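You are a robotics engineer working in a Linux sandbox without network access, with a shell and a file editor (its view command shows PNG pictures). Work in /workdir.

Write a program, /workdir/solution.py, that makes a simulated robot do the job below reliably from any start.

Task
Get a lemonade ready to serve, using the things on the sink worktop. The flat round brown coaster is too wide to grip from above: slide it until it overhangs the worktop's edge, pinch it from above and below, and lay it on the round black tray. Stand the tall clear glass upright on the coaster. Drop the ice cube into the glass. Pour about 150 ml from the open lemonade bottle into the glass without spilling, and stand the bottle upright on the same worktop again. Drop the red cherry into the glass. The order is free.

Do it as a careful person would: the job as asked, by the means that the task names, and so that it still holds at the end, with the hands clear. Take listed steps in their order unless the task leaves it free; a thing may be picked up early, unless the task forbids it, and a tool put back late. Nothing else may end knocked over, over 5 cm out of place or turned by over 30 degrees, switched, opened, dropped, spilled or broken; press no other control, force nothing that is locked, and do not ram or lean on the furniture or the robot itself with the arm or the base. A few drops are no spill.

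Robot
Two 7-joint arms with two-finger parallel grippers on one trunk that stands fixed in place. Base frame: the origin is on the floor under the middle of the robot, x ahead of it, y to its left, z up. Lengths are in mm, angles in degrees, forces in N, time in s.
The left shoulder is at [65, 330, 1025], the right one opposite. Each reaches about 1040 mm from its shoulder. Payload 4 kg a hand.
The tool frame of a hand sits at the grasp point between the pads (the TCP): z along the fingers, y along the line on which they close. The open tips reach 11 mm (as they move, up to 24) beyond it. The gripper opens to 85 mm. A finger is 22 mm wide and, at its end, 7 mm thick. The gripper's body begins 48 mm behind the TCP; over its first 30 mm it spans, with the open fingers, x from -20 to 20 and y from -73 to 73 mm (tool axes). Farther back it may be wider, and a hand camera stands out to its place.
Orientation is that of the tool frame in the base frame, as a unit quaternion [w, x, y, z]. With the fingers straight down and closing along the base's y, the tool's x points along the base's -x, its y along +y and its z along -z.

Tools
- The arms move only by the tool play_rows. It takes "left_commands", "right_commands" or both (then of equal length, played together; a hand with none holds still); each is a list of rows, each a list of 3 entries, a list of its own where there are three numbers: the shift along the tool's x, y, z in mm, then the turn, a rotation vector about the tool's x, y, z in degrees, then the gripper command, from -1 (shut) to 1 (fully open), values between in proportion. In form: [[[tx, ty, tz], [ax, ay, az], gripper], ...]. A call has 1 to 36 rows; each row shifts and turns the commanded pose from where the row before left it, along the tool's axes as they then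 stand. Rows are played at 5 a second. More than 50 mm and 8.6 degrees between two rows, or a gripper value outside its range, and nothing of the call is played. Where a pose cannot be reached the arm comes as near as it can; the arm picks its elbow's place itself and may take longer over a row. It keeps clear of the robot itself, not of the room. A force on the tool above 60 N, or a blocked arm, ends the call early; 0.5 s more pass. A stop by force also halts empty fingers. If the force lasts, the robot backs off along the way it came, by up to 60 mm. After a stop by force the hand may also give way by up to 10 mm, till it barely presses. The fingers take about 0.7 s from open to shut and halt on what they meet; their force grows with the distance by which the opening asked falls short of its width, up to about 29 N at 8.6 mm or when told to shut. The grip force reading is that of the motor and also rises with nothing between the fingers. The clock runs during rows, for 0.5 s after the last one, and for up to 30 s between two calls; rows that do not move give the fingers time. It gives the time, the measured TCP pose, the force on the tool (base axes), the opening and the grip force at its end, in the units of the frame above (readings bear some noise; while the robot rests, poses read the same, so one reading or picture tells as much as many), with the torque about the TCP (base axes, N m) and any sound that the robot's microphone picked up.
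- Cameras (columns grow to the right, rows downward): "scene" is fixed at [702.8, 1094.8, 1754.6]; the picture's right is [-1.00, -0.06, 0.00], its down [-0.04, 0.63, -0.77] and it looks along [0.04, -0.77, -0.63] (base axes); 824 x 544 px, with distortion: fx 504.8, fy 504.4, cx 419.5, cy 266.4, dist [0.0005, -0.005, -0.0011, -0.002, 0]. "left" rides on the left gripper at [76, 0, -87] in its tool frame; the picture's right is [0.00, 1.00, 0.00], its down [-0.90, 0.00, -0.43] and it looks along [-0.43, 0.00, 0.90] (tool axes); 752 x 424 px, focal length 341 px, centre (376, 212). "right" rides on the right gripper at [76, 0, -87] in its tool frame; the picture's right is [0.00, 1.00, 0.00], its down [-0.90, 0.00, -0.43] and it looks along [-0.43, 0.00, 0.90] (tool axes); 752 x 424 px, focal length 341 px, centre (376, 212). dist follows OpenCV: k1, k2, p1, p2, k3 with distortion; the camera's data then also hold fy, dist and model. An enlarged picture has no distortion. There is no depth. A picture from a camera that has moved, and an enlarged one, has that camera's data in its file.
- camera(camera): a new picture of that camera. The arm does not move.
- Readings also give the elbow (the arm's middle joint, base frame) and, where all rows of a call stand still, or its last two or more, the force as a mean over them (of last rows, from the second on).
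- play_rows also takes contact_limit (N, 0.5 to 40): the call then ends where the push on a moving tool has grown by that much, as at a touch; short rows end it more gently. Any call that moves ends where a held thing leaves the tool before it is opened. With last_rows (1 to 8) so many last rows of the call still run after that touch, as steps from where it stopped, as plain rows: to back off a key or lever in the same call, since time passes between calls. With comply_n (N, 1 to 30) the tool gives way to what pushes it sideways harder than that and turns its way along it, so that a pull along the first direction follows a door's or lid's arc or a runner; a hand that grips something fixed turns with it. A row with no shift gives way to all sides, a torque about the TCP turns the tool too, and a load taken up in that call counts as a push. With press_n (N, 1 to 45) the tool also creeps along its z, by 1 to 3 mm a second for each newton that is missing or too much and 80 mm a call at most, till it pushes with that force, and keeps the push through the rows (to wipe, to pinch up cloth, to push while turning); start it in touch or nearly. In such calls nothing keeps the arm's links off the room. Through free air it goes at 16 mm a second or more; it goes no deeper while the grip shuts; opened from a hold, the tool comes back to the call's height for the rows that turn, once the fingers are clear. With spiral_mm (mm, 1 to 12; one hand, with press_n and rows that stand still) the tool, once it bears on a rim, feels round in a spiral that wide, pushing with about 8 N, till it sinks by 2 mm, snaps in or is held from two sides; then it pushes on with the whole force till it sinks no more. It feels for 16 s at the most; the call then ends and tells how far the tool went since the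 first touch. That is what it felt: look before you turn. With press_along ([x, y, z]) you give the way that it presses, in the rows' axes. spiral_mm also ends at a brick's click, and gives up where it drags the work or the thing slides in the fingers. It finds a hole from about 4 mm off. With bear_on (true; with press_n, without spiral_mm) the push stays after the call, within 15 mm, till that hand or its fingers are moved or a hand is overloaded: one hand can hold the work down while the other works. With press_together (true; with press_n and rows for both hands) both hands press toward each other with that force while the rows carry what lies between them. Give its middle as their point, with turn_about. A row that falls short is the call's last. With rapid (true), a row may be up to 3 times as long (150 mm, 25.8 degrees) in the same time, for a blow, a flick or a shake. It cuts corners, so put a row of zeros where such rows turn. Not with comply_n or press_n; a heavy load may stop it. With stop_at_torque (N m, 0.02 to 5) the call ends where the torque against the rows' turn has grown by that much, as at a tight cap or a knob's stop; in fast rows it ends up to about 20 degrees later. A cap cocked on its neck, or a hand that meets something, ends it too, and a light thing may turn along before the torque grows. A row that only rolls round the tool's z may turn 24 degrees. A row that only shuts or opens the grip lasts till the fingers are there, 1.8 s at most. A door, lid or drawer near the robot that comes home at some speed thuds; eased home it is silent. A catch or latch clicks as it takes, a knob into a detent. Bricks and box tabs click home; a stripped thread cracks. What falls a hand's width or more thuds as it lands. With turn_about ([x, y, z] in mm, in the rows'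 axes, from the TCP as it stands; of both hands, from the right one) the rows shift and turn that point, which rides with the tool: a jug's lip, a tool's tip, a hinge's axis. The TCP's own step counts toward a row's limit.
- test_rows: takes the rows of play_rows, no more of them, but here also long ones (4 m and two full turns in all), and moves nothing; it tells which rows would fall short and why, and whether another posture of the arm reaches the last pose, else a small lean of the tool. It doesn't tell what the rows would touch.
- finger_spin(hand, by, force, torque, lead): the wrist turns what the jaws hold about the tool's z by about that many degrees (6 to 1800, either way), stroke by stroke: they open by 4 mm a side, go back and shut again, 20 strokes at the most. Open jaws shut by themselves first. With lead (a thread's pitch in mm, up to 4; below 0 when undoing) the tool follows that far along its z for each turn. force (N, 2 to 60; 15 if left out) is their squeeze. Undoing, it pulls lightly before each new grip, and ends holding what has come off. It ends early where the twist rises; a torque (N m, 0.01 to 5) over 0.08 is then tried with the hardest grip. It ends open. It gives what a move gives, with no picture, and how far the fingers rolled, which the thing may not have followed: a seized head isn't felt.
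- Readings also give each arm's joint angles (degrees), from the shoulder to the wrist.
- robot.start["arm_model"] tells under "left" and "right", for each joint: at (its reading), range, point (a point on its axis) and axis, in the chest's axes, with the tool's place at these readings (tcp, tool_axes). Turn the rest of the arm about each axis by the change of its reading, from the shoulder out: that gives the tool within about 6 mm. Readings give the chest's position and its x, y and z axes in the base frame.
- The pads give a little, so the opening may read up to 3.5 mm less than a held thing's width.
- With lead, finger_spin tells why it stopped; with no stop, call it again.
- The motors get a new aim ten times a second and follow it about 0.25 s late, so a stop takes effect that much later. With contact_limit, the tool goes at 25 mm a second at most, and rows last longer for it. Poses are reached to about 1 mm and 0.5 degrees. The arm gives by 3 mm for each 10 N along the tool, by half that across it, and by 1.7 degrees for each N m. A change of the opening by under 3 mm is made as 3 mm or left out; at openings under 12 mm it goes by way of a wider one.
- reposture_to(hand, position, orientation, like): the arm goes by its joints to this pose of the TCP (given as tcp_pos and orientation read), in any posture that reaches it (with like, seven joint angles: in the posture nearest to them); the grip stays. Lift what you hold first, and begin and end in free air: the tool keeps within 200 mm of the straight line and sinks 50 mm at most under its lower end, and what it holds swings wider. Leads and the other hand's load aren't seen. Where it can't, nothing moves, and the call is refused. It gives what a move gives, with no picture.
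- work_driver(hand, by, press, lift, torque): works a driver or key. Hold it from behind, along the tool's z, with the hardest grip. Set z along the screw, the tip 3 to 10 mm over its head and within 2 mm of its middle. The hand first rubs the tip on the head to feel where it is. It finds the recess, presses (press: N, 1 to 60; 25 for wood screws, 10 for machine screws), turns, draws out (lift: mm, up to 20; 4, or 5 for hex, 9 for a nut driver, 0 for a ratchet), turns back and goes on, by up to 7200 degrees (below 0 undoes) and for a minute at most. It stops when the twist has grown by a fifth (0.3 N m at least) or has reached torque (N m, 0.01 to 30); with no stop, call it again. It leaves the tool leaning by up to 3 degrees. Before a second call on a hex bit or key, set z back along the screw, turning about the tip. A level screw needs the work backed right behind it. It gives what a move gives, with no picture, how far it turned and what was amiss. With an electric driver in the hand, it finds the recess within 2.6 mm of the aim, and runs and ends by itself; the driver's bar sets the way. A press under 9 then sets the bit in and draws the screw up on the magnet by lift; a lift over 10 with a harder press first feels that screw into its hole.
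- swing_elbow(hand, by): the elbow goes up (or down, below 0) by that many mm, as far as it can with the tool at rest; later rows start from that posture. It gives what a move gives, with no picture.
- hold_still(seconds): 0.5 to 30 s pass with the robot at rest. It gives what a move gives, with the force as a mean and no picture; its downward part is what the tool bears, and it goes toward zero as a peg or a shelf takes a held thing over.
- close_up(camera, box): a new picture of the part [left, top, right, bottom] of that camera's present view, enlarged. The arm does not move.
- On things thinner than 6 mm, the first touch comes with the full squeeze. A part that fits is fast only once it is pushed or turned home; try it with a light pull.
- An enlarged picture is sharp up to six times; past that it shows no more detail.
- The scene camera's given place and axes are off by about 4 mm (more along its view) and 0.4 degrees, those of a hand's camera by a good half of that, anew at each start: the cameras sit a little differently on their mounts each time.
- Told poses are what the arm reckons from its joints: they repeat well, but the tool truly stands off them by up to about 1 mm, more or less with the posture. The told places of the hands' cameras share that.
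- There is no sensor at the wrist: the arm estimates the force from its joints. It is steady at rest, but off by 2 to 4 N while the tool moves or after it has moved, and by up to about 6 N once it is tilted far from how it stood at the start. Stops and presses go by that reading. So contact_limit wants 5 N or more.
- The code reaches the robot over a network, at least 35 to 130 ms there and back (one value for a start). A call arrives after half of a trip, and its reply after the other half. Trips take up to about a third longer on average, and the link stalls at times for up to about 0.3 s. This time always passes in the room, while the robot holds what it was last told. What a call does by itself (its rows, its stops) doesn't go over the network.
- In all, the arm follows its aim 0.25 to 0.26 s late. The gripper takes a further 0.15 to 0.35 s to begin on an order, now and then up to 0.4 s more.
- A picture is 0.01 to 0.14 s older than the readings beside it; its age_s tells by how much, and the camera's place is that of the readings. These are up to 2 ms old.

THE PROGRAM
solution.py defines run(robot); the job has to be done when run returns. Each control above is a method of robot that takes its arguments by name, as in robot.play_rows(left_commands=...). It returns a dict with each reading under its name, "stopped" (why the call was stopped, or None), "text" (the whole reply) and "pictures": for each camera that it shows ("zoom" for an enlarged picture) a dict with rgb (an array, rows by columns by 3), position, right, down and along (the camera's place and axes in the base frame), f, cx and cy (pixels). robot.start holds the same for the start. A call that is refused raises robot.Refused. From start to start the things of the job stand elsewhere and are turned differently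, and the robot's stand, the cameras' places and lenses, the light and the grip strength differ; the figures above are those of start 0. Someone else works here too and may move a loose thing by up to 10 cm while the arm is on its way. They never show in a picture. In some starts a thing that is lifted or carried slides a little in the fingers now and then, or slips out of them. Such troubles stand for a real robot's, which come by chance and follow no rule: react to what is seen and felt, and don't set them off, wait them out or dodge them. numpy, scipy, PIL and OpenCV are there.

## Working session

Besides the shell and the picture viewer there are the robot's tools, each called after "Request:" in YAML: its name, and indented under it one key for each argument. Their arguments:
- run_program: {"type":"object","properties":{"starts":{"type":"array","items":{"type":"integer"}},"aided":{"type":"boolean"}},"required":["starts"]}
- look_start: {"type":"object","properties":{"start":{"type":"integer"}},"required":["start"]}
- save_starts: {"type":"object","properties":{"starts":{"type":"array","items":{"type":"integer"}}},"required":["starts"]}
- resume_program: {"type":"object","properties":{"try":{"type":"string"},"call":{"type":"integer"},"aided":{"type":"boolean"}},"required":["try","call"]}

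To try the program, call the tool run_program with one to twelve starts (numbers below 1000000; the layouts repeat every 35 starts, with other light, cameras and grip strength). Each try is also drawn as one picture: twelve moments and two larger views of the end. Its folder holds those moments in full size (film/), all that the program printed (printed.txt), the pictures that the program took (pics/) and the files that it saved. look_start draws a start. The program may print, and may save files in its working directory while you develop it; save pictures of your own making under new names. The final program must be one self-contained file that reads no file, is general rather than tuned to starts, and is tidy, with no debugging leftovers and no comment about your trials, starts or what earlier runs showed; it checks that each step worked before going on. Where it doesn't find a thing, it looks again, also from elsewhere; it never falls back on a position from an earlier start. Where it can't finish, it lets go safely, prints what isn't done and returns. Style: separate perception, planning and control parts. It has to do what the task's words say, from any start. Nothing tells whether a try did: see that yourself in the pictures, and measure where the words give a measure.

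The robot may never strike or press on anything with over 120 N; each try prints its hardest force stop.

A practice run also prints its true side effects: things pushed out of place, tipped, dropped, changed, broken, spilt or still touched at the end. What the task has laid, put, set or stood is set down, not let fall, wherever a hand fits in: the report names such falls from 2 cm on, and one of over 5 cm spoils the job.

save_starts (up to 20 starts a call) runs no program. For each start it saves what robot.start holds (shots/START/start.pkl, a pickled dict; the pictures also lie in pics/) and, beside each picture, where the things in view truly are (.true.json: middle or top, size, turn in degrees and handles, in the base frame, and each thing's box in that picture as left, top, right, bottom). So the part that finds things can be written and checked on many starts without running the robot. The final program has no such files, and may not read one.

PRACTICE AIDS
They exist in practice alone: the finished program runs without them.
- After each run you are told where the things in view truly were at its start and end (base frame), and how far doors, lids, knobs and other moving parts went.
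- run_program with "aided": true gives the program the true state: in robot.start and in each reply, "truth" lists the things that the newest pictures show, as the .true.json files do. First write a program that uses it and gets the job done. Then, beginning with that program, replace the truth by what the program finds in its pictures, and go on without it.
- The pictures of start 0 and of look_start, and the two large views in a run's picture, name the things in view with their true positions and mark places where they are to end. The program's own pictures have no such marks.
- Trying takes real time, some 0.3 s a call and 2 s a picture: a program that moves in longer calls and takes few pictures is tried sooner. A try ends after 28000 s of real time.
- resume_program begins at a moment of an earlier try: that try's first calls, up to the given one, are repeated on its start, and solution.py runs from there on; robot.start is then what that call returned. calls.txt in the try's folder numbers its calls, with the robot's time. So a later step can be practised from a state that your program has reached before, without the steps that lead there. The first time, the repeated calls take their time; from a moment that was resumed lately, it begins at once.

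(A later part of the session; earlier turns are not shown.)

```bash
cd /workdir; cat src/34_moves.py
```

```text
def sighting(target, R, below, distance):
    """The pose with axes R whose camera has the target at this distance, so many degrees under the fingers' line."""
    ray = np.array([-np.sin(np.radians(below)), 0.0, np.cos(np.radians(below))])
    return holding(EYE + distance * ray, target, R)


def lowest_corner(opening, pitch):
    """In the tool frame: the middle of the fingertips' lower edge, for a hand that is pitched down."""
    return np.array([-11.0 if pitch < 90 else 0.0, 0.0, fingertip(opening)])


def station(side, arm):
    """A plan that has an idle hand out of the other arm's way."""
    outward = 55.0 if side == "left" else -55.0
    pose = Pose(arm.shoulder + heading(outward) * 400 + UP * 245, aim(outward, 70))
    return Plan(side, (pose,), (arm.postures_for([pose])[0],), legs=(Leg([pose]),))


@dataclass
class Tilt:
    """Poses of the hand that tip the bottle about its lip over the glass."""
    hold: Hold
    glass: np.ndarray
    azimuth: float     # where the hand points
    sense: float       # +1 tips the bottle's mouth to the hand's right

    ANGLES = (0, 30, 45, 60, 75, 90, 110)
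    SHORT = (100, 40, 10, 8, 8, 8, 8)          # of the lip, before the middle of the glass
    ABOVE = (125, 95, 66, 36, 24, 20, 20)      # of the lip, over the rim

    @property
    def flow(self):
        return heading(self.azimuth - 90 * self.sense)

    def lip(self, angle):
        short, above = np.interp(angle, self.ANGLES, self.SHORT), np.interp(angle, self.ANGLES, self.ABOVE)
        return self.glass - self.flow * short + UP * (GLASS_HEIGHT + above)

    def pose(self, angle):
        lip = UP * BOTTLE_HEIGHT + heading(self.hold.azimuth - 90 * self.sense) * (MOUTH_RADIUS - 2)
        R = turn(heading(self.azimuth), self.sense * angle) @ self.hold.level(self.azimuth)
        return holding(self.hold.point(lip), self.lip(angle), R)

    def poses(self, begin, end):
        between = [angle for angle in self.ANGLES if min(begin, end) < angle < max(begin, end)]
        return [self.pose(angle) for angle in sorted(between, reverse=end < begin) + [end]]


class Dosing:
    """Decides how the bottle is tipped, from the amounts that are seen in the glass."""

    LEAD = 1.0                          # s for which the stream runs on after the last picture
    YIELD, WEIR = 25.0, 1.8             # ml that a degree frees; ml/s that flow at one degree over the brim

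    def __init__(self, clock, amount):
        self.record = [(clock, amount)]

    def note(self, clock, amount):
        self.record.append((clock, amount))

    @property
    def missing(self):
        return SERVING - self.record[-1][1]

    @property
    def flow(self):
        now, amount = self.record[-1]
        then, before = max((entry for entry in self.record if entry[0] < now - 0.9), default=self.record[0])
        return max(0.0, amount - before) / max(0.9, now - then)

    def is_enough(self):
        return self.missing < self.LEAD * self.flow + 2

    def step(self):
        """Degrees by which to tip on, for a flow that dwindles as the glass fills."""
        wanted = float(np.clip(self.missing / 4, 5.0, 16.0))
        surplus = math.sqrt(self.flow / self.WEIR) - math.sqrt(wanted / self.WEIR)
        return float(np.clip(1.3 * wanted / self.YIELD - 0.6 * surplus, -2.0, 2.0))


class Moves:
    """The ways in which each thing can be handled. A stage yields the legs that might follow a plan."""

    OBLIQUE_VIEWS = ((40, 12), (50, 4), (90, 38), (82, 44))   # pitch and sight line: steel glares from above
    FORK_OPENING, PINCH_OPENING, LAY_OPENING = 55.0, 50.0, 26.0
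    RESTS_INSIDE = 15.0    # of the coaster's middle, behind the worktop's edge
    LIFT, PEEK = 48.0, 120.0

    def __init__(self, arms, world):
        self.arms, self.world = arms, world

    def azimuths(self, side, place, widest, step):
        """Directions in which a hand may point at a place, with their turn from the arm's own."""
        outward = azimuth_of(place - self.arms[side].shoulder)
        return [(outward + swing, abs(swing)) for swing in np.arange(-widest, widest + 1, step)]

    def reach_cost(self, side, place):
        return apart(place, self.arms[side].shoulder) / 400

    # ---- a free hand ----

    def views(self, target, azimuth, elevation, distance):
        """Poses from which the camera sees a target, as nearly as they may in this direction."""
        def stage(plan):
            for swing, nearer, below in itertools.product(range(-45, 46, 15), (1.0, 0.85, 1.2), (20, 10)):
                pose = sighting(target, aim(azimuth + swing, elevation - below), below, distance * nearer)
                yield Leg([pose], abs(swing) / 15 + abs(1 - nearer) * 6 + (below < 20) * 0.5
                          + self.reach_cost(plan.side, target))
        return stage

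    @staticmethod
    def transits(goal):
        """Ways to a pose: straight, or up, across and down."""
        def stage(plan):
            now = plan.poses[-1]
            yield Leg([goal])
            for height in (1130.0, 1210.0, 1290.0):
                over = [pose.at_height(max(height, pose.p[2])) for pose in (now, goal)]
                yield Leg(over + [goal], height / 2000)
                yield Leg([over[0], Pose(over[1].p, now.R), over[1], goal], 0.2 + height / 2000)
        return stage

    def heights(self, pose):
        """Poses in free air near this one, at which the arm can change its posture."""
        def stage(plan):
            inward = unit(vec(self.arms[plan.side].shoulder - pose.p, 0.0))
            for pull, height, lean in itertools.product((0, 80, 160, 240, -80), (1270.0, 1210.0), (0, 25)):
                high = Pose(pose.p + inward * pull, turn(np.cross(UP, inward), lean) @ pose.R)
                deep = max(0.0, self.world.worktop.coordinates(high.p)[0] - 150)
                yield Leg([high.at_height(max(height, pose.p[2]))],
                          abs(pull) / 200 + deep / 100 + (1270 - height) / 60 + lean / 15)
        return stage

    # ---- the coaster ----

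    def forks(self, slant):
        """Two fingertips are stood behind the coaster, to draw it to the edge at this slant."""
        place, azimuth = self.world.places["coaster"], self.world.worktop.azimuth + slant
        seated = np.sqrt(COASTER_RADIUS ** 2 - (self.FORK_OPENING / 2) ** 2)

        def stage(plan):
            for pitch in (75, 88, 60, 50):
                start = holding(lowest_corner(self.FORK_OPENING, pitch),
                                place + heading(azimuth) * (seated + 20) + UP * 1.5, aim(azimuth, pitch))
                touching = start.moved(-heading(azimuth) * (20 - 4.5 / np.tan(np.radians(pitch))))
                poses = [start.moved(-heading(azimuth) * back + UP * rise)
                         for back, rise in ((130, 130), (70, 60), (0, 25), (0, 0))]
                yield Leg(poses, abs(pitch - 75) / 30 + abs(slant) / 30 + self.reach_cost(plan.side, place),
                          self.FORK_OPENING, ("coaster",), takes=Hold.of("coaster", place, touching))
        return stage

    def draws(self, plan):
        now, worktop = plan.poses[-1], self.world.worktop
        pull = -heading(plan.hold.azimuth)
        inside = worktop.coordinates(now.place(plan.hold.foot))[0]
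        end = now.moved(pull * (inside - self.RESTS_INSIDE) / (-pull @ heading(worktop.azimuth)))
        from_corner = worktop.coordinates(end.place(plan.hold.foot))[1] - worktop.right_end
        if from_corner > 28:
            yield Leg([end], max(0.0, 75 - from_corner) / 30, self.FORK_OPENING, carries=plan.hold)

    def leaves(self, plan):
        ahead = heading(plan.hold.azimuth)
        clear = plan.poses[-1].moved(ahead * 8)
        yield Leg([clear, clear.moved(UP * 30), clear.moved(UP * 110 - ahead * 50)], 0.0, self.FORK_OPENING,
                  ("coaster",))

    def pinches(self, plan):
        """A level hand takes the overhang by its faces, with the lower finger clear of the worktop."""
        place, worktop = self.world.places["coaster"], self.world.worktop
        inside = worktop.coordinates(place)[0]
        for slant, roll in itertools.product(range(-50, 51, 10), (90, -90)):
            a = np.radians(slant)
            short = max(24.0, (inside + 5 + 11 * abs(np.sin(a))) / np.cos(a))
            if short < COASTER_RADIUS - 10:
                azimuth = worktop.azimuth + slant
                pinch = holding(UP * fingertip(0), place + UP * COASTER_THICKNESS / 2 - heading(azimuth) * short,
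                                aim(azimuth, 0, roll))
                before = pinch.backed(45)
                yield Leg([before.moved(UP * 120), before, pinch], short / 12 + self.reach_cost(plan.side, place),
                          self.PINCH_OPENING, ("coaster",), takes=Hold.of("coaster", place, pinch), looks=1)

    def lays(self, plan):
        """The coaster comes down on the tray with its far edge first."""
        hold, now, goal = plan.hold, plan.poses[-1], self.world.places["tray"] + UP * TRAY_FLOOR
        far_edge = hold.point(heading(hold.azimuth) * COASTER_RADIUS)
        for (azimuth, swing), lift in itertools.product(self.azimuths(plan.side, goal, 60, 15), (80, 200)):
            R = turn(heading(azimuth + 90), 40) @ hold.level(azimuth)
            down = holding(far_edge, goal + heading(azimuth) * COASTER_RADIUS + UP * 3, R)
            yield Leg([now.moved(UP * lift), down.moved(UP * (lift - 15)), down], swing / 60 + lift / 400,
                      COASTER_THICKNESS, carries=hold)

    def lowerings(self, plan):
        """The open lower finger takes the coaster's near edge down to the tray and slips out."""
        now = plan.poses[-1]
        ahead = unit(vec(now.R[:, 2], 0.0))
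        far_edge = now.place(plan.hold.point(heading(plan.hold.azimuth) * COASTER_RADIUS))
        under = np.array([0.0, -np.sign(now.R[2, 1]) * (self.LAY_OPENING / 2 + 7), fingertip(self.LAY_OPENING)])
        low = holding(under, vec(far_edge - ahead * 90, self.world.places["tray"][2] + TRAY_FLOOR + 2), now.R)
        out = low.moved(-ahead * 20)
        yield Leg([low, out, out.moved(-ahead * 40 + UP * 110)], 0.0, self.LAY_OPENING, ("coaster",))

    # ---- glass and bottle ----

    def side_grasps(self, name):
        place = self.world.places[name]
        styles, rise = {"glass": (((10, 100), (25, 115), (40, 125)), 0),
                        "bottle": (((0, 100), (12, 100), (20, 100)), 65)}[name]

        def stage(plan):
            for (azimuth, swing), (pitch, height) in itertools.product(self.azimuths(plan.side, place, 75, 15), styles):
                grasp = Pose(place + UP * height, aim(azimuth, pitch))
                poses = [grasp.backed(150).moved(UP * rise), grasp.backed(85).moved(UP * rise), grasp]
                yield Leg(poses, swing / 60 + pitch / 30 + self.reach_cost(plan.side, place),
                          ignore=(name,), takes=Hold.of(name, place, grasp))
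        return stage

    def detours(self, side, start, end):
        """Ways between two poses, with a cost for each: straight, or by a point nearer to the robot."""
        yield [start, end], 0.0
        shoulder = self.arms[side].shoulder
        for share, pull in itertools.product((0.15, 0.5), (100, 190)):
            between = start.toward(end, [share])[0]
            yield [start, between.moved(unit(vec(shoulder - between.p, 0.0)) * pull), end], 0.2 + pull / 400

    def lifted(self, plan):
        """The pose above the plan's last one in which the load's foot is at carrying height or more."""
        now = plan.poses[-1]
        return now.moved(UP * max(0.0, self.world.worktop.height + self.LIFT - now.place(plan.hold.foot)[2]))

    def carries(self, goal, short=0.0):
        """The thing stays upright and is stood at the goal; it halts so far short of it for a look."""
        def stage(plan):
            hold, start = plan.hold, self.lifted(plan)
            for azimuth, swing in self.azimuths(plan.side, goal, 60, 20):
                down = holding(hold.foot, goal, hold.level(azimuth))
                over = holding(hold.foot, vec(goal, self.world.worktop.height + self.LIFT), down.R)
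                for way, cost in self.detours(plan.side, start, over.moved(-heading(azimuth) * short)):
                    yield Leg(way + [over, down], cost + swing / 60, WIDTHS[hold.name], ("coaster",), hold)
        return stage

    @staticmethod
    def releases(plan):
        clear = plan.poses[-1].backed(85)
        rise = 65 if plan.hold.name == "bottle" else 10
        yield Leg([clear, clear.backed(45).moved(UP * rise)], ignore=(plan.hold.name,))

    def pour_starts(self, plan):
        """The bottle is brought beside the glass."""
        glass, start = self.world.places["glass"], self.lifted(plan)
        own_side = 1.0 if plan.side == "left" else -1.0
        for (azimuth, swing), sense in itertools.product(self.azimuths(plan.side, glass, 45, 15), (1.0, -1.0)):
            tilt = Tilt(plan.hold, glass, azimuth, sense)
            for way, cost in self.detours(plan.side, start, tilt.pose(0)):
                yield Leg(way, cost + swing / 60 + (sense != own_side) * 2, 2 * BOTTLE_RADIUS,
                          carries=plan.hold, tilt=tilt)

    @staticmethod
    def pours(plan):
        tilt = plan.legs[-1].tilt
        yield Leg(tilt.poses(0, tilt.ANGLES[-1]), 0.0, 2 * BOTTLE_RADIUS, carries=plan.hold, tilt=tilt)

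    def watches(self, tilt):
        """The other hand looks into the glass from the side, across the stream."""
        target = tilt.glass + UP * 75

        def stage(plan):
            for slant, distance in itertools.product(range(20, 161, 10), (290, 340, 400)):
                azimuth = tilt.azimuth + tilt.sense * slant
                pose = holding(EYE, target - heading(azimuth) * distance + UP * 195, aim(azimuth, 0))
                yield Leg([pose], abs(slant - 50) / 30 + distance / 100)
        return stage

    # ---- ice and cherry ----

    def top_grasps(self, name):
        place, width = self.world.places[name], WIDTHS[name]
        middle = place + UP * SHAPES[name][0][1] / 2

        def stage(plan):
            outward = azimuth_of(place - self.arms[plan.side].shoulder)
            azimuths = [(azimuth, swing / 90) for azimuth, swing in self.azimuths(plan.side, place, 120, 20)]
            if name == "ice":
                azimuths = [(self.world.ice_yaw + quarter + off,
                             abs(off) / 12 + abs(wrap(self.world.ice_yaw + quarter + off - outward)) / 90)
                            for quarter in range(0, 360, 90) for off in (0, -12, 12)]
            for (azimuth, cost), (pitch, below) in itertools.product(azimuths, self.OBLIQUE_VIEWS):
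                R = aim(azimuth, pitch)
                tip = lowest_corner(width, pitch)
                ahead = max(0.0, 11 * np.cos(np.radians(pitch)) - 4) * (pitch < 60)
                grasp = holding(tip, place + heading(azimuth) * ahead + UP * 2.5, R)
                poses = [sighting(middle, R, below, 260), sighting(middle, R, below, 190), grasp.backed(45), grasp]
                for opening, tight in ((width + 36, 0.0), (width + 20, 0.7)):
                    yield Leg(poses, cost + tight + abs(pitch - 50) / 80 + self.reach_cost(plan.side, place),
                              opening, (name,), takes=Hold.of(name, place, grasp))
        return stage

    def drops(self, plan):
        """The thing is brought low to the glass, then over its mouth."""
        hold, start, glass = plan.hold, self.lifted(plan), self.world.places["glass"]
        middle = hold.point(UP * SHAPES[hold.name][0][1] / 2)
        taken = np.degrees(np.arcsin(-hold.upright[2, 2]))
        for (azimuth, swing), pitch in itertools.product(self.azimuths(plan.side, glass, 60, 20), (30, 40, 50, 65)):
            over = holding(middle, glass + UP * (GLASS_HEIGHT + 24), aim(azimuth, pitch))
            before = over.moved(-heading(azimuth) * 75 + UP * 15)
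            cost = swing / 60 + abs(pitch - taken) / 60
            for way, more in ([start, before], 0.0), ([start, start.at_height(before.p[2] + 80), before], 0.5):
                yield Leg(way + [over], cost + more, 45.0, carries=hold)

    # ---- free places ----

    def free_places(self, name, near):
        """Places on the worktop where a thing would stand well apart from the others, nearest first."""
        worktop = self.world.worktop
        places = np.array([worktop.at(inward, leftward) for inward in range(80, 420, 40)
                           for leftward in range(-600, 600, 40)])
        room = np.minimum(self.world.gap_to_things(places, (name,)), worktop.margin(places) + 30)
        room = np.minimum(room, gap_to_cylinder(places, self.world.places["tray"], TRAY_RADIUS, TRAY_RIM) + 30)
        return sorted(places[room > 100], key=lambda place: apart(place, near))
```

```bash
cd /workdir; cat src/40_control.py src/50_job.py src/52_look.py src/53_pouring.py
```

```text
# ======================================================================
# Control
# ======================================================================

FAST, STEADY, SLOW, CREEP = (45.0, 8.0), (24.0, 4.5), (12.0, 3.0), (2.5, 1.0)   # mm and degrees a row
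ROWS_A_CALL = 36
GRIPS = {  # the opening asked, and the widths that the thing may then have; a full squeeze would crush the cherry
    "coaster": (0.0, 3, 10), "glass": (0.0, 56, 68), "bottle": (0.0, 52, 70), "ice": (0.0, 21, 30),
    "cherry": (17.5, 14, 23)}


class Trouble(Exception):
    """A step did not go as planned."""


class Link:
    """The calls to the robot, and its latest readings."""

    def __init__(self, robot):
        self.robot, self.readings = robot, robot.start

    @property
    def clock(self):
        return self.readings["clock"]

    def call(self, tool, **arguments):
        try:
            reply = getattr(self.robot, tool)(**arguments)
        except self.robot.Refused as refusal:
            raise Trouble(f"{tool} was refused: {refusal}") from refusal
        if "left_tcp_pos" in reply:
            self.readings = reply
        return reply


class Hand:
    """One arm with its gripper and its camera."""

    def __init__(self, link, side):
        self.link, self.side = link, side
        self.opening, self.hold = OPEN, None
        self.goal, self.settles_at = None, -1.0
        self.lens = Picture(link.readings["pictures"][side]).in_frame(self.measured)
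        self.eye = find_eye(self.lens)

    def reading(self, name):
        return self.link.readings[f"{self.side}_{name}"]

    @property
    def measured(self):
        w, x, y, z = self.reading("orientation")
        return Pose(np.array(self.reading("tcp_pos"), float), Rotation.from_quat([x, y, z, w]).as_matrix())

    @property
    def pose(self):
        """Where the hand comes to rest: the readings show that only a while after a move."""
        return self.goal if self.link.clock < self.settles_at else self.measured

    @property
    def posture(self):
        return np.array(self.reading("joint angles"), float)

    @property
    def width(self):
        return float(np.clip(self.reading("gripper_width"), 0.0, OPEN))

    @property
    def state(self):
        """The hand as it is now, as the beginning of a plan."""
        return Plan(self.side, (self.pose,), (self.posture,), self.hold)

    def has(self, name):
        _, low, high = GRIPS[name]
        return low <= self.width <= high and self.reading("finger_force") > 2

    def rows(self, poses):
        """The rows that lead through these poses, the first of which is where the hand stands."""
        return [[a.local(b.p).tolist(), rotation_vector(a.R.T @ b.R).tolist(), 2 * self.opening / OPEN - 1]
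                for a, b in zip(poses, poses[1:])]

    def play(self, poses, **options):
        """Plays a row for each step between the poses; gives the reason if the hand was stopped."""
        for begin in range(0, len(poses) - 1, ROWS_A_CALL):
            part, self.settles_at = poses[begin:begin + ROWS_A_CALL + 1], -1.0
            stopped = self.link.call("play_rows", **{f"{self.side}_commands": self.rows(part)}, **options)["stopped"]
            if stopped or (self.hold and not self.has(self.hold.name)):
                return stopped or "its load is gone"
            distance, angle = self.measured.gap(part[-1])
            if distance > 10 or angle > 4:
                return f"it fell short by {distance:.0f} mm and {angle:.0f} degrees"
            self.goal, self.settles_at = part[-1], self.link.clock + 0.8
        return None

    def can_follow(self, poses):
        reply = self.link.call("test_rows", **{f"{self.side}_commands": self.rows([self.pose, *poses])})
        return "fall short" not in reply["text"]

    def move(self, poses, pace=FAST):
        """Goes through the poses in straight lines, and makes sure of the arrival and of the load."""
        passed = [self.pose]
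        for pose in poses:
            if max(passed[-1].gap(pose)) > 0.7:
                passed += sweep([passed[-1], pose], *pace)
        stopped = self.play(passed[1:])
        if stopped:
            raise Trouble(f"the {self.side} hand was stopped: {stopped}")

    def feel(self, pose, force=7.0):
        """Creeps toward a pose until something is touched; tells whether something was."""
        touched = self.play(sweep([self.pose, pose], *CREEP), contact_limit=force)
        if self.hold and not self.has(self.hold.name):
            raise Trouble(f"the {self.hold.name} has left the {self.side} hand")
        return bool(touched)

    def swing(self, pose, posture):
        x, y, z, w = Rotation.from_matrix(pose.R).as_quat().tolist()
        self.settles_at = -1.0
        stopped = self.link.call("reposture_to", hand=self.side, position=pose.p.tolist(),
                                 orientation=[w, x, y, z], like=posture.tolist())["stopped"]
        if stopped:
            raise Trouble(f"the {self.side} arm was stopped: {stopped}")

    def open_to(self, opening):
        self.opening, self.hold = float(min(opening, OPEN)), None
        self.play([self.pose] * 2)

    def take(self, hold):
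        """Shuts the fingers and makes sure that the thing is between them."""
        wide = self.opening
        self.open_to(GRIPS[hold.name][0])
        if not self.has(hold.name):
            width = self.width
            self.open_to(wide)
            raise Trouble(f"the fingers shut to {width:.0f} mm and did not hold the {hold.name}")
        self.hold = hold

    def picture(self, around=None):
        """The camera's whole view, or the part of it around some points, enlarged."""
        if around is None:
            data = self.link.call("camera", camera=self.side)["pictures"][self.side]
        else:
            box = self.lens.box_around(self.pose.local(around))
            data = self.link.call("close_up", camera=self.side, box=box)["pictures"]["zoom"]
        pose, fingers = self.measured, [finger_parts(self.width, side) for side in (1, -1)]
        hidden = [np.vstack(pair) for parts in fingers for pair in zip(parts, parts[1:3])]
        hidden += [np.vstack([parts[2], parts[2] - UP * 25]) for parts in fingers]
        return Picture({**data, "position": pose.place(self.eye)}, [pose.place(part) for part in hidden])


# ======================================================================
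# The job
# ======================================================================

class Changed(Trouble):
    """Something is not where the plan had it, so that a new plan is needed."""


class Lost(Trouble):
    """A thing is not seen where it was looked for."""

    def __init__(self, name):
        super().__init__(f"the {name} is not in sight")
        self.name = name


class Crew:
    """Both hands, with what they know of the room: moves them about and keeps that knowledge fresh."""

    def __init__(self, robot):
        start = robot.start
        self.link = Link(robot)
        self.hands = {side: Hand(self.link, side) for side in SIDES}
        self.arms = {side: Arm(start["arm_model"][side], start["chest position"], start["chest axes"])
                     for side in SIDES}
        self.stations = {side: station(side, self.arms[side]) for side in SIDES}
        self.world = None

    def holder(self, name):
        return next((hand for hand in self.hands.values() if hand.hold and hand.hold.name == name), None)

    def planner(self, **bystanders):
        """A planner that takes an idle arm to be at its station, unless postures are given for it."""
        return Planner(self.arms, self.world,
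                       {side: bystanders.get(side, [hand.posture] if hand.hold else self.stations[side].postures)
                        for side, hand in self.hands.items()})

    def present_planner(self):
        return self.planner(**{side: [hand.posture] for side, hand in self.hands.items()})

    def onward(self, hand, *stages):
        """The best plan that goes on from where the hand is, and that the robot can follow."""
        for plan in self.present_planner().onward(hand.state, *stages)[:6]:
            if hand.can_follow(plan.poses[1:]):
                return plan
        raise Trouble(f"the {hand.side} hand has no way to go on")

    # ---- moving a free hand ----

    def travel(self, plan):
        """Brings a hand to the plan's first pose."""
        hand, planner = self.hands[plan.side], self.present_planner()
        hand.move(planner.escape(hand.state, hand.width), STEADY)
        hand.opening = plan.legs[0].opening
        way = planner.direct_way(hand.state, plan)
        if way is None or not hand.can_follow([*way, *plan.poses[1:]]):
            found = planner.way_with_swing(hand.state, plan)
            if found is None:
                raise Trouble(f"the {hand.side} hand has no free way")
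            up, down = found
            hand.move(up.poses[1:])
            hand.swing(down.poses[0], down.postures[0])
            way = down.poses[1:]
        hand.move(way)

    def stand_by(self, side):
        hand, plan = self.hands[side], self.stations[side]
        if not hand.hold and hand.pose.gap(plan.poses[0])[0] > 20:
            self.travel(plan)

    def begin(self, plans, what):
        """Brings a hand to the beginning of the first plan that the robot can follow."""
        distinct = list({id(plan.legs[0]): plan for plan in reversed(plans)}.values())
        for plan in sorted(distinct, key=lambda plan: plan.cost)[:3]:
            self.stand_by(OTHER[plan.side])
            self.travel(plan)
            if self.hands[plan.side].can_follow(plan.poses):
                return plan
        raise Trouble(f"no way was found to {what}")

    # ---- looking ----

    SURVEYS = (  # inward and leftward of the point looked at, slant toward the middle, elevation, distance
        [(inward, 350 * side, slant * -side, elevation, distance) for side in (1, -1) for
         inward, slant, elevation, distance in ((160, -35, 57, 530), (390, -20, 42, 660), (390, 20, 42, 660),
                                                (160, 35, 57, 530))],
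        [(inward, leftward, slant, 50, 560) for leftward in (-480, -200, 200, 480)
         for inward, slant in ((130, -25), (400, 25))])

    def view(self, target, slant, elevation, distance):
        """Brings the camera of a free hand to see a target; gives that hand, or None if it cannot get there."""
        planner = self.planner()
        stage = planner.moves.views(target, self.world.worktop.azimuth + slant, elevation, distance)
        try:
            plans = planner.by_either_hand(stage, sides=[side for side in SIDES if not self.hands[side].hold])
            return self.hands[self.begin(plans, "look there").side]
        except Trouble:
            return None

    def tour(self, views):
        """Pictures of the worktop from these views."""
        pictures = []
        for inward, leftward, *sight in views:
            target = self.world.worktop.at(inward, leftward)
            hand = self.view(target, *sight)
            if hand:
                pictures += [hand.picture(), hand.picture(target + circle(240, 12) + UP * 50)]
        return pictures

    def glance(self):
        """A first idea of the room, from all three cameras as they stand."""
        scene = Picture(self.link.call("camera", camera="scene")["pictures"]["scene"])
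        return find_room([scene] + [hand.picture() for hand in self.hands.values()])

    def survey(self):
        """Finds the worktop and everything on it, from more sides while something is missing."""
        found, pictures = self.glance() or self.glance(), []
        if found is None:
            raise Lost("tray")
        for views in self.SURVEYS:
            self.world = unexplored(found)
            pictures += self.tour(views)
            found = find_all(pictures) or found
            if all(name in found.places for name in WIDTHS):
                break
        self.world = found

    def look_for(self, name, hand):
        """Finds a thing again near its last place, and notices what else was moved; gives the enlarged picture."""
        around = self.world.places[name] + body_points(name) * [1.6, 1.6, 1.15]
        pictures = [hand.picture(), hand.picture(around)]
        held = [other.hold.name for other in self.hands.values() if other.hold]
        self.world = notice_moves(self.world, pictures, but=(name, *held))
        found = find_near(self.world, name, pictures)
        if found is None:
            raise Lost(name)
        self.world = noted(self.world, name, found)
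        return pictures[1]

    def relocate(self, name):
        """Looks for a lost thing from other sides, and then all over the worktop; tells whether it was found."""
        for slant in (0, -45, 45) if name in self.world.places else ():
            hand = self.view(self.world.places[name] + UP * SHAPES[name][0][1] / 2, slant, 48, 400)
            with suppress(Lost):
                if hand and self.look_for(name, hand):
                    return True
        known, pictures = self.world, []
        for views in self.SURVEYS:
            self.world = unexplored(known)
            pictures += self.tour(views)
            self.world = find_things(known, (name,), pictures)
            if name in self.world.places:
                return True
        if name == "tray":
            self.world = known
        return False


class Pouring:
    """One hand tips the bottle while the other one's camera watches the bottle's neck and the level."""

    RESTING, STEEPEST = 60.0, Tilt.ANGLES[-1]    # degrees

    def __init__(self, hand, watcher, tilt, glass, displaced):
        self.hand, self.watcher, self.tilt, self.glass, self.displaced = hand, watcher, tilt, glass, displaced
        self.angle, self.amount, self.gauge = 0.0, 0.0, None

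    def tip_to(self, angle, pace=STEADY):
        poses, self.angle = self.tilt.poses(self.angle, angle), angle
        self.hand.move(poses, pace)

    def follow_neck(self, picture, sideways):
        """Notices it if the bottle has slid in the fingers."""
        hold = self.hand.hold
        found = find_neck(picture, self.hand.measured, hold, sideways)
        if found.score > 0.4 and np.linalg.norm(found.place) > 3:
            self.hand.hold = replace(hold, foot=hold.point(found.place))
            self.tilt = replace(self.tilt, hold=self.hand.hold)

    def look(self):
        return self.watcher.picture(self.glass + corners((-45, 45), (-45, 45), (0, GLASS_HEIGHT + 65)))

    def measure(self):
        """Reads the amount in the glass; tells whether a surface was seen."""
        picture = self.look()
        self.follow_neck(picture, 0)
        level = self.gauge.read(picture)
        if level is not None:
            self.amount = max(0.0, volume_up_to(level) - self.displaced)
        return level is not None

    def stream(self):
        """Tips the bottle step by step until enough is in the glass, or the level cannot be followed."""
        dosing, blind = Dosing(self.hand.link.clock, self.amount), 0
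        while not dosing.is_enough() and blind < 3 and self.angle < self.STEEPEST:
            if not blind:
                self.tip_to(self.angle + dosing.step(), CREEP)
            if self.measure():
                dosing.note(self.hand.link.clock, self.amount)
                blind = 0
            elif self.amount > 0 or self.angle > 92:
                blind += 1

    def serve(self):
        for angle in (0.0, 45.0):
            self.tip_to(angle)
            self.follow_neck(self.watcher.picture(self.tilt.lip(angle) + corners(*[(-75, 75)] * 3)), 20)
        self.tip_to(self.RESTING, SLOW)
        self.gauge, begin = Gauge(self.look(), self.glass), self.RESTING
        for _ in range(3):
            self.tip_to(begin, SLOW)
            self.stream()
            begin = self.angle - 3
            self.tip_to(self.RESTING)
            self.hand.link.call("hold_still", seconds=1.5)
            if self.measure() and self.amount > SERVING - 10:
                return
```

```bash
cd /workdir; cat src/54_steps.py src/56_pour.py; cat dev/log.py
```

```text
class Job(Crew):
    """The steps of the job."""

    def __init__(self, robot):
        super().__init__(robot)
        self.poured = 0.0

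    def place_of(self, name):
        if name not in self.world.places:
            raise Lost(name)
        return self.world.places[name]

    def plans_for(self, plan_step):
        """Plans for a step; the glass or the bottle is first stood aside if it is in the way."""
        plans = plan_step(self.planner())
        aside = [] if plans else self.planner().make_room(plan_step)
        if aside:
            hold, down = aside[0].hold, aside[0].legs[1].poses[-1]
            self.stand(self.take_upright(hold.name, aside), down.place(hold.foot))
            raise Changed(f"the {hold.name} was in the way")
        return plans

    def approach(self, name, plans):
        """Brings a hand near a thing, looking at it on the way; gives the hand and the rest of its leg."""
        plan, planned = self.begin(plans, f"take the {name}"), self.world
        hand, leg, shift = self.hands[plan.side], plan.legs[0], np.zeros(3)
        for pose in leg.poses[:leg.looks]:
            hand.move([pose.moved(shift)], STEADY)
            self.look_for(name, hand)
            shift = self.world.places[name] - planned.places[name]
            turned = abs(wrap(self.world.ice_yaw - planned.ice_yaw, 90)) if name == "ice" else 0.0
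            room = self.present_planner().judge.hand_gap(hand.side, [p.moved(shift) for p in leg.poses], leg)
            if np.linalg.norm(shift) > 15 or turned > 10 or room < -3:
                raise Changed(f"the {name} or something near it is not where it was")
        return hand, replace(leg, poses=[pose.moved(shift) for pose in leg.poses[leg.looks:]])

    def shift_of(self, name, hand):
        """Looks at the place to which a hand is bringing something; gives how far off the plan it is."""
        planned = self.world.places[name]
        picture = self.look_for(name, hand)
        if apart(planned, self.world.places[name]) > 15:
            raise Changed(f"the {name} is not where it was")
        return self.world.places[name] - planned, picture

    # ---- the coaster ----

    def draw_coaster_to_edge(self):
        hand, leg = self.approach("coaster", self.plans_for(Planner.push))
        *down, start = leg.poses
        hand.move(down + [start.moved(UP * 10)], SLOW)
        touched = hand.feel(start.moved(-UP * 12), 6.0)
        rise = hand.pose.p[2] - start.p[2]
        if not touched or rise > 3.0:
            raise Trouble("the fingertips did not come down on the worktop")
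        hand.move([start.moved(UP * (rise + 1.8))], CREEP)
        moves = self.planner().moves
        drawn = next(moves.draws(replace(hand.state, hold=leg.takes)), None)
        if drawn is None:
            raise Changed("the coaster would come too near the worktop's corner")
        hand.move(drawn.poses, SLOW)
        self.world = self.world.with_place("coaster", self.world.set_down("coaster", hand.pose.place(leg.takes.foot)))
        hand.move(next(moves.leaves(replace(hand.state, hold=leg.takes))).poses, STEADY)
        self.look_for("coaster", hand)

    def pinch_coaster(self):
        plans = self.planner().pinch()
        if not plans:
            self.draw_coaster_to_edge()
            plans = self.planner().pinch()
        hand, leg = self.approach("coaster", plans)
        before, pinch = leg.poses
        hand.move([before, pinch.backed(16)], STEADY)
        if hand.feel(pinch):
            hand.move([hand.pose.backed(8)], SLOW)
        hand.take(Hold.of("coaster", self.world.places["coaster"], hand.pose))
        return hand

    def lay_coaster(self):
        hand = self.holder("coaster") or self.pinch_coaster()
        self.stand_by(OTHER[hand.side])
        moves = self.planner().moves
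        carry, lowering = self.onward(hand, moves.lays, moves.lowerings).legs
        hand.move(carry.poses[:-1], STEADY)
        self.shift_of("tray", hand)
        hand.move(carry.poses[-1:], SLOW)
        self.world = self.world.with_place("coaster", self.world.places["tray"] + UP * TRAY_FLOOR)
        hand.open_to(lowering.opening)
        hand.move(lowering.poses[:-1], (5.0, 1.0))
        hand.move(lowering.poses[-1:], STEADY)
        self.look_for("coaster", hand)

    # ---- glass and bottle ----

    def take_upright(self, name, plans):
        hand, leg = self.approach(name, plans)
        hand.move(leg.poses, SLOW)
        hand.take(leg.takes)
        return hand

    def stand(self, hand, goal, base=None):
        """Stands the held thing at a place, or on a base that is looked at once more before."""
        self.stand_by(OTHER[hand.side])
        name, moves = hand.hold.name, self.planner().moves
        carry, release = self.onward(hand, moves.carries(goal, moves.PEEK if base else 0.0), moves.releases).legs
        *way, over, down = carry.poses
        hand.move(way, STEADY)
        shift = self.shift_of(base, hand)[0] if base else np.zeros(3)
        hand.move([over.moved(shift), down.moved(shift + UP * 28)], STEADY)
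        if not hand.feel(down.moved(shift - UP * 15)):
            raise Trouble(f"the {name} met nothing to stand on")
        self.world = self.world.with_place(name, goal + shift)
        hand.open_to(OPEN)
        hand.move([pose.moved(hand.pose.p - down.p) for pose in release.poses], STEADY)
        self.look_for(name, hand)

    def stand_glass(self):
        goal = self.world.places["coaster"] + UP * COASTER_THICKNESS
        hand = self.holder("glass") or self.take_upright(
            "glass", self.plans_for(lambda planner: planner.shift("glass", goal, Moves.PEEK)))
        self.stand(hand, self.world.places["coaster"] + UP * COASTER_THICKNESS, "coaster")

    # ---- ice and cherry ----

    def take_small(self, name):
        hand, leg = self.approach(name, self.plans_for(lambda planner: planner.drop(name)))
        above, grasp = leg.poses
        hand.move([above], STEADY)
        if hand.feel(grasp):
            if hand.pose.gap(grasp)[0] > 6:
                raise Trouble(f"a finger came down on the {name}")
            hand.move([hand.pose.moved(UP * 3)], CREEP)
        hand.take(leg.takes)
        return hand

    def drop(self, name):
        hand = self.holder(name) or self.take_small(name)
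        self.stand_by(OTHER[hand.side])
        *way, over = self.onward(hand, self.planner().moves.drops).legs[0].poses
        hand.move(way, STEADY)
        shift, before = self.shift_of("glass", hand)
        hand.move([over.moved(shift)], SLOW)
        hand.open_to(hand.width + 18)
        hand.move(way[-1:], STEADY)
        after, glass = self.look_for("glass", hand), self.world.places["glass"]
        self.world = self.world.with_place(name, glass + UP * GLASS_FLOOR)
        if novelty(before, after, glass) < 3.0:
            self.make_sure_of_drop(name)

    def make_sure_of_drop(self, name):
        """A thing that was let go over the glass but is not seen in it is there only if it is nowhere else."""
        inside = self.world.places[name]
        if not self.relocate(name):
            self.world = self.world.with_place(name, inside)

    # ---- the lemonade ----

    def post_watcher(self, plan):
        """Brings the other hand to where it sees the pour that is planned."""
        planner = self.planner(**{plan.side: plan.postures})
        plans = planner.by_either_hand(planner.moves.watches(plan.legs[-1].tilt), sides=[OTHER[plan.side]])
        return self.hands[self.begin(plans, "watch the glass").side]

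    def pour(self):
        hand = self.holder("bottle") or self.take_upright("bottle", self.plans_for(Planner.pour))
        planner, glass = self.planner(), self.world.places["glass"]
        plans = planner.onward(hand.state, planner.moves.pour_starts, planner.moves.pours)
        if not plans:
            raise Trouble("the bottle cannot be tipped over the glass")
        watcher = self.post_watcher(plans[0])
        seen = glass + self.shift_of("glass", watcher)[0]
        self.world = self.world.with_move("glass", (2 * glass + seen) / 3)
        moves = self.planner().moves
        carry, _ = self.onward(hand, moves.pour_starts, moves.pours).legs
        hand.move(carry.poses, STEADY)
        displaced = sum(volume for name, volume in DISPLACES.items() if self.lies(name, "glass", GLASS_RADIUS))
        pouring = Pouring(hand, watcher, carry.tilt, seen, displaced)
        try:
            pouring.serve()
        finally:
            self.poured = max(self.poured, pouring.amount)
            if hand.has("bottle"):
                pouring.tip_to(0.0)

    def stand_bottle(self):
        self.stand(self.holder("bottle"), self.world.places["bottle"])

    # ---- the whole job ----

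    def steps(self):
        """What is to be done, the things that it needs, how to tell that it is done, and how to do it."""
        return [("lay the coaster on the tray", ("coaster",), lambda: self.lies("coaster", "tray", 110),
                 self.lay_coaster),
                ("stand the glass on the coaster", ("coaster", "glass"), lambda: self.lies("glass", "coaster", 14),
                 self.stand_glass),
                ("drop the ice into the glass", ("glass", "ice"), lambda: self.lies("ice", "glass", GLASS_RADIUS),
                 lambda: self.drop("ice")),
                ("drop the cherry into the glass", ("glass", "cherry"),
                 lambda: self.lies("cherry", "glass", GLASS_RADIUS), lambda: self.drop("cherry")),
                ("pour the lemonade", ("glass", "bottle"), lambda: self.poured > SERVING - 15, self.pour),
                ("stand the bottle on the worktop", ("bottle",),
                 lambda: "bottle" in self.world.places and not self.holder("bottle"), self.stand_bottle)]

    def lies(self, name, base, within):
        return not self.holder(name) and self.world.rests_on(name, base, within)

    def recover(self, trouble):
        """Finds again what has slipped from a hand or gone out of sight; tells whether that worked."""
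        lost = [trouble.name] if isinstance(trouble, Lost) else []
        for hand in self.hands.values():
            if hand.hold and not hand.has(hand.hold.name):
                name, below = hand.hold.name, hand.pose.place(hand.hold.foot)
                self.world = self.world.with_place(name, self.world.set_down(name, below))
                hand.open_to(WIDTHS[name] + 25)
                lost.append(name)
        return all(self.relocate(name) for name in lost)

    def attempt(self, what, needs, is_done, do):
        for _ in range(8):
            if is_done():
                return True
            try:
                for name in needs:
                    self.place_of(name)
                do()
            except Trouble as trouble:
                print(f"While trying to {what}: {trouble}.")
                if not self.recover(trouble):
                    break
        return is_done()

    def let_go(self):
        """Sets down whatever is still held: where it was taken, or else straight below the hand."""
        for hand in self.hands.values():
            with suppress(Trouble):
                if hand.hold:
                    self.stand(hand, self.place_of(hand.hold.name))
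            with suppress(Trouble):
                if hand.hold and hand.feel(hand.pose.at_height(self.world.worktop.height)):
                    hand.open_to(OPEN)
                    hand.move([hand.pose.backed(85)], STEADY)

    def work(self):
        """Does the steps in turn; gives those that are not done."""
        steps = self.steps()
        try:
            self.survey()
        except Lost as trouble:
            print(f"The worktop was not found: {trouble}.")
            return [what for what, *_ in steps]
        for index, step in enumerate(steps):
            if not self.attempt(*step):
                self.let_go()
                if index < 2:
                    break
        return [what for what, _, is_done, _ in steps if not is_done()]


def run(robot):
    undone = Job(robot).work()
    print("Not done: " + "; ".join(undone) + "." if undone else "The lemonade is ready.")


# ---------------- dev tail: logging and dataset (perception is the real one) ----------------
import os, pickle, time, traceback
NAMES={'tray':'round tray','coaster':'coaster','glass':'tall glass','ice':'ice cube','bottle':'lemonade bottle','cherry':'cocktail cherry','cap':'lid','spray':'spray bottle','soap':'washing-up liquid','top':'right sink unit worktop'}
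TRUE={};LOG=[];T0=time.time();CUR={'tag':'survey'};JOB=[None];EXTRA=[]
def note_truth(reply):
    for t in reply.get('truth',[]):
        for k,v in NAMES.items():
            if t['name']==v:
                if k!='top' and k in TRUE and np.linalg.norm(np.array(t['centre'])-TRUE[k]['centre'])>4 and not (JOB[0] and JOB[0].holder(k)):
                    print('      truth: %s %s -> %s tilt %s'%(k,TRUE[k]['centre'],t['centre'],t['tilt']))
                TRUE[k]=t
def true_foot(k):
    t=TRUE[k]; return vec(t['centre'],t['foot_top_z'][0] if k!='coaster' else t['centre'][2]-3)
def err(k): return np.round(JOB[0].world.places[k]-true_foot(k)).astype(int).tolist() if k in TRUE else np.round(JOB[0].world.places[k]).tolist()
_call=Link.call
def call(self,tool,**kw):
    t=time.time()
    try: r=_call(self,tool,**kw)
    except Trouble as e:
        print('   REFUSED',tool,e); raise
    note_truth(r); dt=time.time()-t
    if tool in('play_rows','reposture_to','hold_still'):
        side='left' if ('left_commands' in kw or kw.get('hand')=='left') else 'right';k=side+'_'
        rows=kw.get(k+'commands',[])
        extra=[l for l in r['text'].split('\n') if not l.startswith(('left_','right_','chest','clock','stops so far')) and 'joints allow' not in l]
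        print(f"{time.time()-T0:5.0f}r {dt:4.1f} {r['clock']:6.1f} {side[0]} {tool[:4]}{len(rows):3d}",[round(x) for x in r[k+'tcp_pos']],'F',[round(x) for x in r[k+'wrist_force']],'w',r[k+'gripper_width'],round(r[k+'finger_force'],1),'q',[round(x) for x in r[k+'joint angles']],(r['stopped'] or '')[:110],str(extra or '')[:150])
    elif tool=='test_rows':
        if 'fall short' in r['text']: print('   test_rows:',r['text'][:200])
    else:
        p=next(iter(r['pictures'].values()));J=JOB[0]
        LOG.append(dict(tag=CUR['tag'],tool=tool,camera=kw['camera'],position=np.array(p['position']),f=p['f'],cx=p['cx'],truth={k:dict(v) for k,v in TRUE.items()},shown=[t['name'] for t in r.get('truth',[])],clock=self.clock,
            hands={s:(h.measured.p,h.measured.R,h.width,h.hold.name if h.hold else None,h.posture) for s,h in J.hands.items()},eyes={s:h.eye for s,h in J.hands.items()},
            holds={s:(h.hold.foot,h.hold.upright) for s,h in J.hands.items() if h.hold},places=dict(J.world.places) if J.world else {},real=dt,**CUR.get('more',{})))
        print(f"{time.time()-T0:5.0f}r {dt:4.1f}        pic {len(LOG)-1} {tool} {kw['camera']} {CUR['tag']}")
    return r
Link.call=call
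def wrap_(owner,name):
    def deco(f):
        old=getattr(owner,name) if owner else globals()[name]
        new=lambda *a,**k: f(old,*a,**k)
        setattr(owner,name,new) if owner else globals().__setitem__(name,new)
    return deco
@wrap_(None,'sightings')
def _(old,world,name,*a):
    F=old(world,name,*a);S=sorted(F,key=lambda s:-s.score);CUR['s_'+name]=' '.join('%.2f'%s.score for s in S[:1]+[s for s in S if apart(s.place,S[0].place)>15][:1]);return F
@wrap_(Crew,'look_for')
def _(old,self,name,hand):
    st=[f.name for f in traceback.extract_stack() if f.name not in('_','<lambda>','shift_of')];CUR['tag']=st[-1]+':'+name;was=dict(self.world.places)
    try: return old(self,name,hand)
    finally: print('      look',len(LOG)-2,CUR['tag'],CUR.get('s_'+name),'err',err(name),*['MOVED %s %s err %s'%(k,np.round(v-was[k]),err(k)) for k,v in self.world.places.items() if apart(v,was[k])>15])
@wrap_(Crew,'tour')
def _(old,self,views): CUR['tag']='survey'; return old(self,views)
@wrap_(Crew,'survey')
def _(old,self):
    old(self);w=self.world.worktop
    print('      survey',*['%s %s %s;'%(k,CUR.get('s_'+k,''),err(k)) for k in self.world.places],'top',np.round(w.origin),round(w.azimuth,1),w.right_end,w.left_end,'clutter',[np.round(w.coordinates(c[0])).tolist() for c in self.world.clutter],'eyes',[np.round(h.eye-EYE,1).tolist() for h in self.hands.values()])
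@wrap_(None,'novelty')
def _(old,*a): v=old(*a);print('      novelty %.1f'%v);return v
@wrap_(None,'find_neck')
def _(old,picture,pose,hold,sideways):
    s=old(picture,pose,hold,sideways);CUR['neck']='neck %.2f %s'%(s.score,np.round(s.place))
    if sideways: print('      ',len(LOG)-1,CUR['neck'])
    return s
@wrap_(Pouring,'look')
def _(old,self): CUR['tag']='level';CUR['more']=dict(angle=self.angle,glass=self.glass);return old(self)
@wrap_(Pouring,'serve')
def _(old,self): CUR['tag']='neck';CUR['pouring']=self;return old(self)
@wrap_(Gauge,'scores')
def _(old,self,picture,H):
    a,b=old(self,picture,H);c=a+.5*b;k=c.argmax();CUR['lev']='level %.1f (%.2f %.2f) 2nd %.2f ring %.1f'%(H[k],a[k],b[k],c[abs(H-H[k])>7].max(initial=0),H[a.argmax()]);return a,b
@wrap_(Pouring,'measure')
def _(old,self):
    r=old(self);print('      pour',len(LOG)-1,'t %.1f angle %.1f amount %.0f'%(self.hand.link.clock,self.angle,self.amount),r,CUR.get('lev'),CUR.get('neck'));return r
def run(robot):
    note_truth(robot.start)
    JOB[0]=job=Job(robot)
    try: print('UNDONE',job.work());[f(job) for f in EXTRA]
    except Exception: traceback.print_exc(file=__import__('sys').stdout)
    pickle.dump(LOG,open('log.pkl','wb'))
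```

```bash
cd /workdir; cat dev/sv.py dev/exp4.py dev/build.sh; ls runs | tail -30; ls runs/011_start35 runs/011_start35/pics | head -60
```

```text
"""Pictures of any run folder, from their json alone; survey evaluation."""
import sys,os,time,glob,json,pickle;sys.path.insert(0,'/workdir');sys.path.insert(0,'/workdir/dev')
from ds import *
from solution import *
from t_plan import true_world
from functools import lru_cache
M=np.array([[0,1,0],[-.9,0,-.436],[-.436,0,.9]])
def hidden_for(pose,w):
    fingers=[finger_parts(w,s) for s in (1,-1)]
    hid=[np.vstack(pair) for parts in fingers for pair in zip(parts,parts[1:3])]+[np.vstack([parts[2],parts[2]-UP*25]) for parts in fingers]
    return [pose.place(x) for x in hid]
@lru_cache
def lens(run,side):
    S=pickle.load(open('/workdir/shots/%d/start.pkl'%(int(run.split('start')[1])%35),'rb'))
    f='/workdir/runs/%s/pics/000_%s'%(run,side);d=json.load(open(f+'.json'));d['rgb']=cv2.imread(f+'.png')[...,::-1].copy()
    w,x,y,z=S[side+'_orientation'];pose=Pose(np.array(S[side+'_tcp_pos']),Rotation.from_quat([x,y,z,w]).as_matrix())
    L=Picture(d).in_frame(pose);return L.position,L.axes,find_eye(L)
def files(run): return [f for f in sorted(glob.glob('/workdir/runs/%s/pics/*.png'%run),key=lambda f:int(f.split('/')[-1].split('_')[0])) if not f.split('/')[-1].startswith('000_')]
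def load(run,f,side,w=85):
    d=json.load(open(f[:-4]+'.json'));d['rgb']=cv2.imread(f)[...,::-1].copy()
    if side=='scene': return Picture(d)
    p0,A,eye=lens(run,side);R=np.array([d['right'],d['down'],d['along']]).T@A
    pose=Pose(np.array(d['position'])-R@p0,R);d['position']=pose.place(eye);return Picture(d,hidden_for(pose,w))
def survey_pics(run):
    F=files(run)[3:19] if not run.startswith('009') else files(run)[1:13];out=[]
    for f in F:
        s=f.split('_')[-1][:-4]
        if s!='zoom': side=s
        out.append(load(run,f,side))
    return out
def pic(l):
    d=data(l)
    if l['camera']=='scene': return Picture(d)
    p,R,w,h,q=l['hands'][l['camera']];pose=Pose(p,R);d['position']=pose.place(lens(l['run'],l['camera'])[2] if 'eyes' not in l else l['eyes'][l['camera']])
    return Picture(d,hidden_for(pose,w))
def foot(l,k):
    t=l['truth'][k];return vec(t['centre'],t['foot_top_z'][0] if k!='coaster' else t['centre'][2]-3)
RUNS=sorted(os.path.basename(d) for d in glob.glob('/workdir/runs/01*'))
def start_of(run): return int(run.split('start')[1])%35
if __name__=='__main__':
  import solution
  old=solution.sightings;S={}
  def sg(world,name,*a):
      F=old(world,name,*a);S[name]=sorted(F,key=lambda s:-s.score);return F
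  solution.sightings=sg
  for run in sys.argv[1:] or RUNS:
    t=time.time();P=survey_pics(run);t1=time.time();W=find_all(P);T=true_world(start_of(run));w=W.worktop
    print(run,'%.0f+%.0fs'%(t1-t,time.time()-t1),'tray',np.round(W.places['tray']-T.places['tray']),'ends',w.right_end,w.left_end,'clutter',[np.round(w.coordinates(c[0])).astype(int).tolist() for c in W.clutter])
    for n,F in S.items():
        tr=[s for s in F if apart(s.place,T.places[n])<25];fa=[s for s in F if apart(s.place,T.places[n])>=25]
        if n!='cap': print('    ',n,'true','%.2f'%tr[0].score if tr else None,'false',*['%.2f%s'%(s.score,np.round(w.coordinates(s.place)).astype(int).tolist()) for s in fa[:2] if s.score>.3],end=';')
    print(flush=True)
# survey pictures only
def _work(self):
    found=self.glance();self.world=unexplored(found)
    print('glance',found.worktop,err('tray'))
    Picture.__init__=lambda self,data,hidden=():None
    self.tour(self.SURVEYS[0]);return []
Job.work=_work
#!/bin/bash
cd /workdir; cat src/*.py "$@" > solution.py; python3 -m py_compile solution.py
007_start0
008_start0
009_start1
009_start17
009_start4
009_start6
010_start0
010_start10
010_start12
010_start13
010_start15
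010_start2
010_start26
010_start27
010_start3
010_start32
010_start5
010_start8
011_start35
011_start38
011_start39
011_start43
011_start47
011_start48
011_start50
011_start52
011_start55
011_start61
011_start65
011_start67
runs/011_start35:
calls.txt
film
film.png
log.pkl
pics
printed.txt
solution.py

runs/011_start35/pics:
000_left.json
000_left.png
000_right.json
000_right.png
000_scene.json
000_scene.png
001_scene.json
001_scene.png
002_right.json
002_right.png
003_left.json
003_left.png
009_left.json
009_left.png
010_zoom.json
010_zoom.png
015_left.json
015_left.png
016_zoom.json
016_zoom.png
020_left.json
020_left.png
022_zoom.json
022_zoom.png
026_left.json
026_left.png
027_zoom.json
027_zoom.png
034_right.json
034_right.png
035_zoom.json
035_zoom.png
040_right.json
040_right.png
041_zoom.json
041_zoom.png
045_right.json
045_right.png
046_zoom.json
046_zoom.png
051_right.json
051_right.png
052_zoom.json
052_zoom.png
```

```bash
cd /workdir; export OMP_NUM_THREADS=1 OPENBLAS_NUM_THREADS=1; dev/build.sh; R=$(ls runs | grep ^011); A=$(echo $R | cut -d' ' -f1-6); B=$(echo $R | cut -d' ' -f7-12); (python3 dev/sv.py $A > /tmp/a.txt 2>&1 &  python3 dev/sv.py $B > /tmp/b.txt 2>&1; wait); cat /tmp/a.txt /tmp/b.txt
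```

```text
011_start35 2+24s tray [0. 3. 0.] ends -799.0 657.0 clutter []
     bottle true 0.54 false;     coaster true None false;     cherry true 0.23 false;     glass true None false;     ice true None false 0.41[1, -523] 0.41[26, -515];
011_start38 2+25s tray [-1.  2.  8.] ends -545.0 655.0 clutter [[506, 138], [470, -165]]
     bottle true 0.50 false;     coaster true 0.52 false 0.44[538, 136];     cherry true 0.68 false;     glass true 0.59 false;     ice true 0.50 false 0.32[581, -222] 0.32[124, 646];
011_start39 2+23s tray [-1.  3.  0.] ends -547.0 623.0 clutter [[529, 136]]
     bottle true 0.38 false;     coaster true 0.47 false 0.33[521, 139];     cherry true 0.31 false;     glass true None false 0.30[74, -349];     ice true 0.45 false 0.31[356, 327];
011_start43 2+26s tray [ 5. 24.  0.] ends -543.0 649.0 clutter [[514, 137]]
     bottle true 0.25 false;     coaster true None false 0.33[531, 120];     cherry true None false;     glass true None false;     ice true None false 0.42[375, 340] 0.32[142, 638];
011_start47 2+27s tray [-21. -67.   0.] ends -511.0 799.0 clutter []
     bottle true None false;     coaster true None false;     cherry true None false;     glass true None false 0.32[4, -284] 0.32[333, -416];     ice true None false;
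011_start48 2+25s tray [  4. -25.   0.] ends -541.0 651.0 clutter [[514, 136], [471, -177]]
     bottle true None false 0.36[215, 399];     coaster true 0.42 false;     cherry true 0.29 false;     glass true 0.36 false 0.32[219, 399];     ice true None false 0.33[120, 639] 0.33[10, 573];
011_start50 2+23s tray [  2. -10.  -8.] ends -551.0 671.0 clutter [[517, 151]]
     bottle true 0.37 false;     coaster true 0.46 false 0.39[550, 137];     cherry true 0.35 false;     glass true 0.56 false;     ice true 0.30 false 0.39[75, -175] 0.31[586, -325];
011_start52 2+21s tray [0. 0. 0.] ends -799.0 661.0 clutter []
     bottle true 0.56 false;     coaster true None false 0.39[548, 131];     cherry true 0.20 false;     glass true None false;     ice true 0.60 false 0.64[374, 348] 0.34[501, 138];
011_start55 2+25s tray [-3. 27.  0.] ends -559.0 583.0 clutter [[496, 91]]
     bottle true None false;     coaster true 0.22 false;     cherry true None false 0.32[83, -183];     glass true 0.28 false 0.30[240, 366];     ice true None false 0.50[31, 521];
011_start61 2+23s tray [-1.  0.  0.] ends -641.0 561.0 clutter []
     bottle true 0.31 false 0.30[240, 189];     coaster true None false;     cherry true 0.20 false;     glass true None false;     ice true 0.26 false;
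011_start65 2+27s tray [4. 5. 0.] ends -593.0 659.0 clutter [[551, 127]]
     bottle true 0.52 false;     coaster true None false;     cherry true 0.15 false 0.31[40, -207];     glass true 0.23 false 0.34[140, -476];     ice true 0.42 false 0.36[262, 334] 0.30[47, 652];
011_start67 2+23s tray [ -1. -43.   0.] ends -535.0 711.0 clutter []
     bottle true None false;     coaster true None false 0.35[112, -325] 0.31[140, -349];     cherry true None false 0.37[82, -176] 0.32[53, -154];     glass true None false 0.45[151, -486];     ice true None false 0.32[582, 434] 0.31[582, 522];
```

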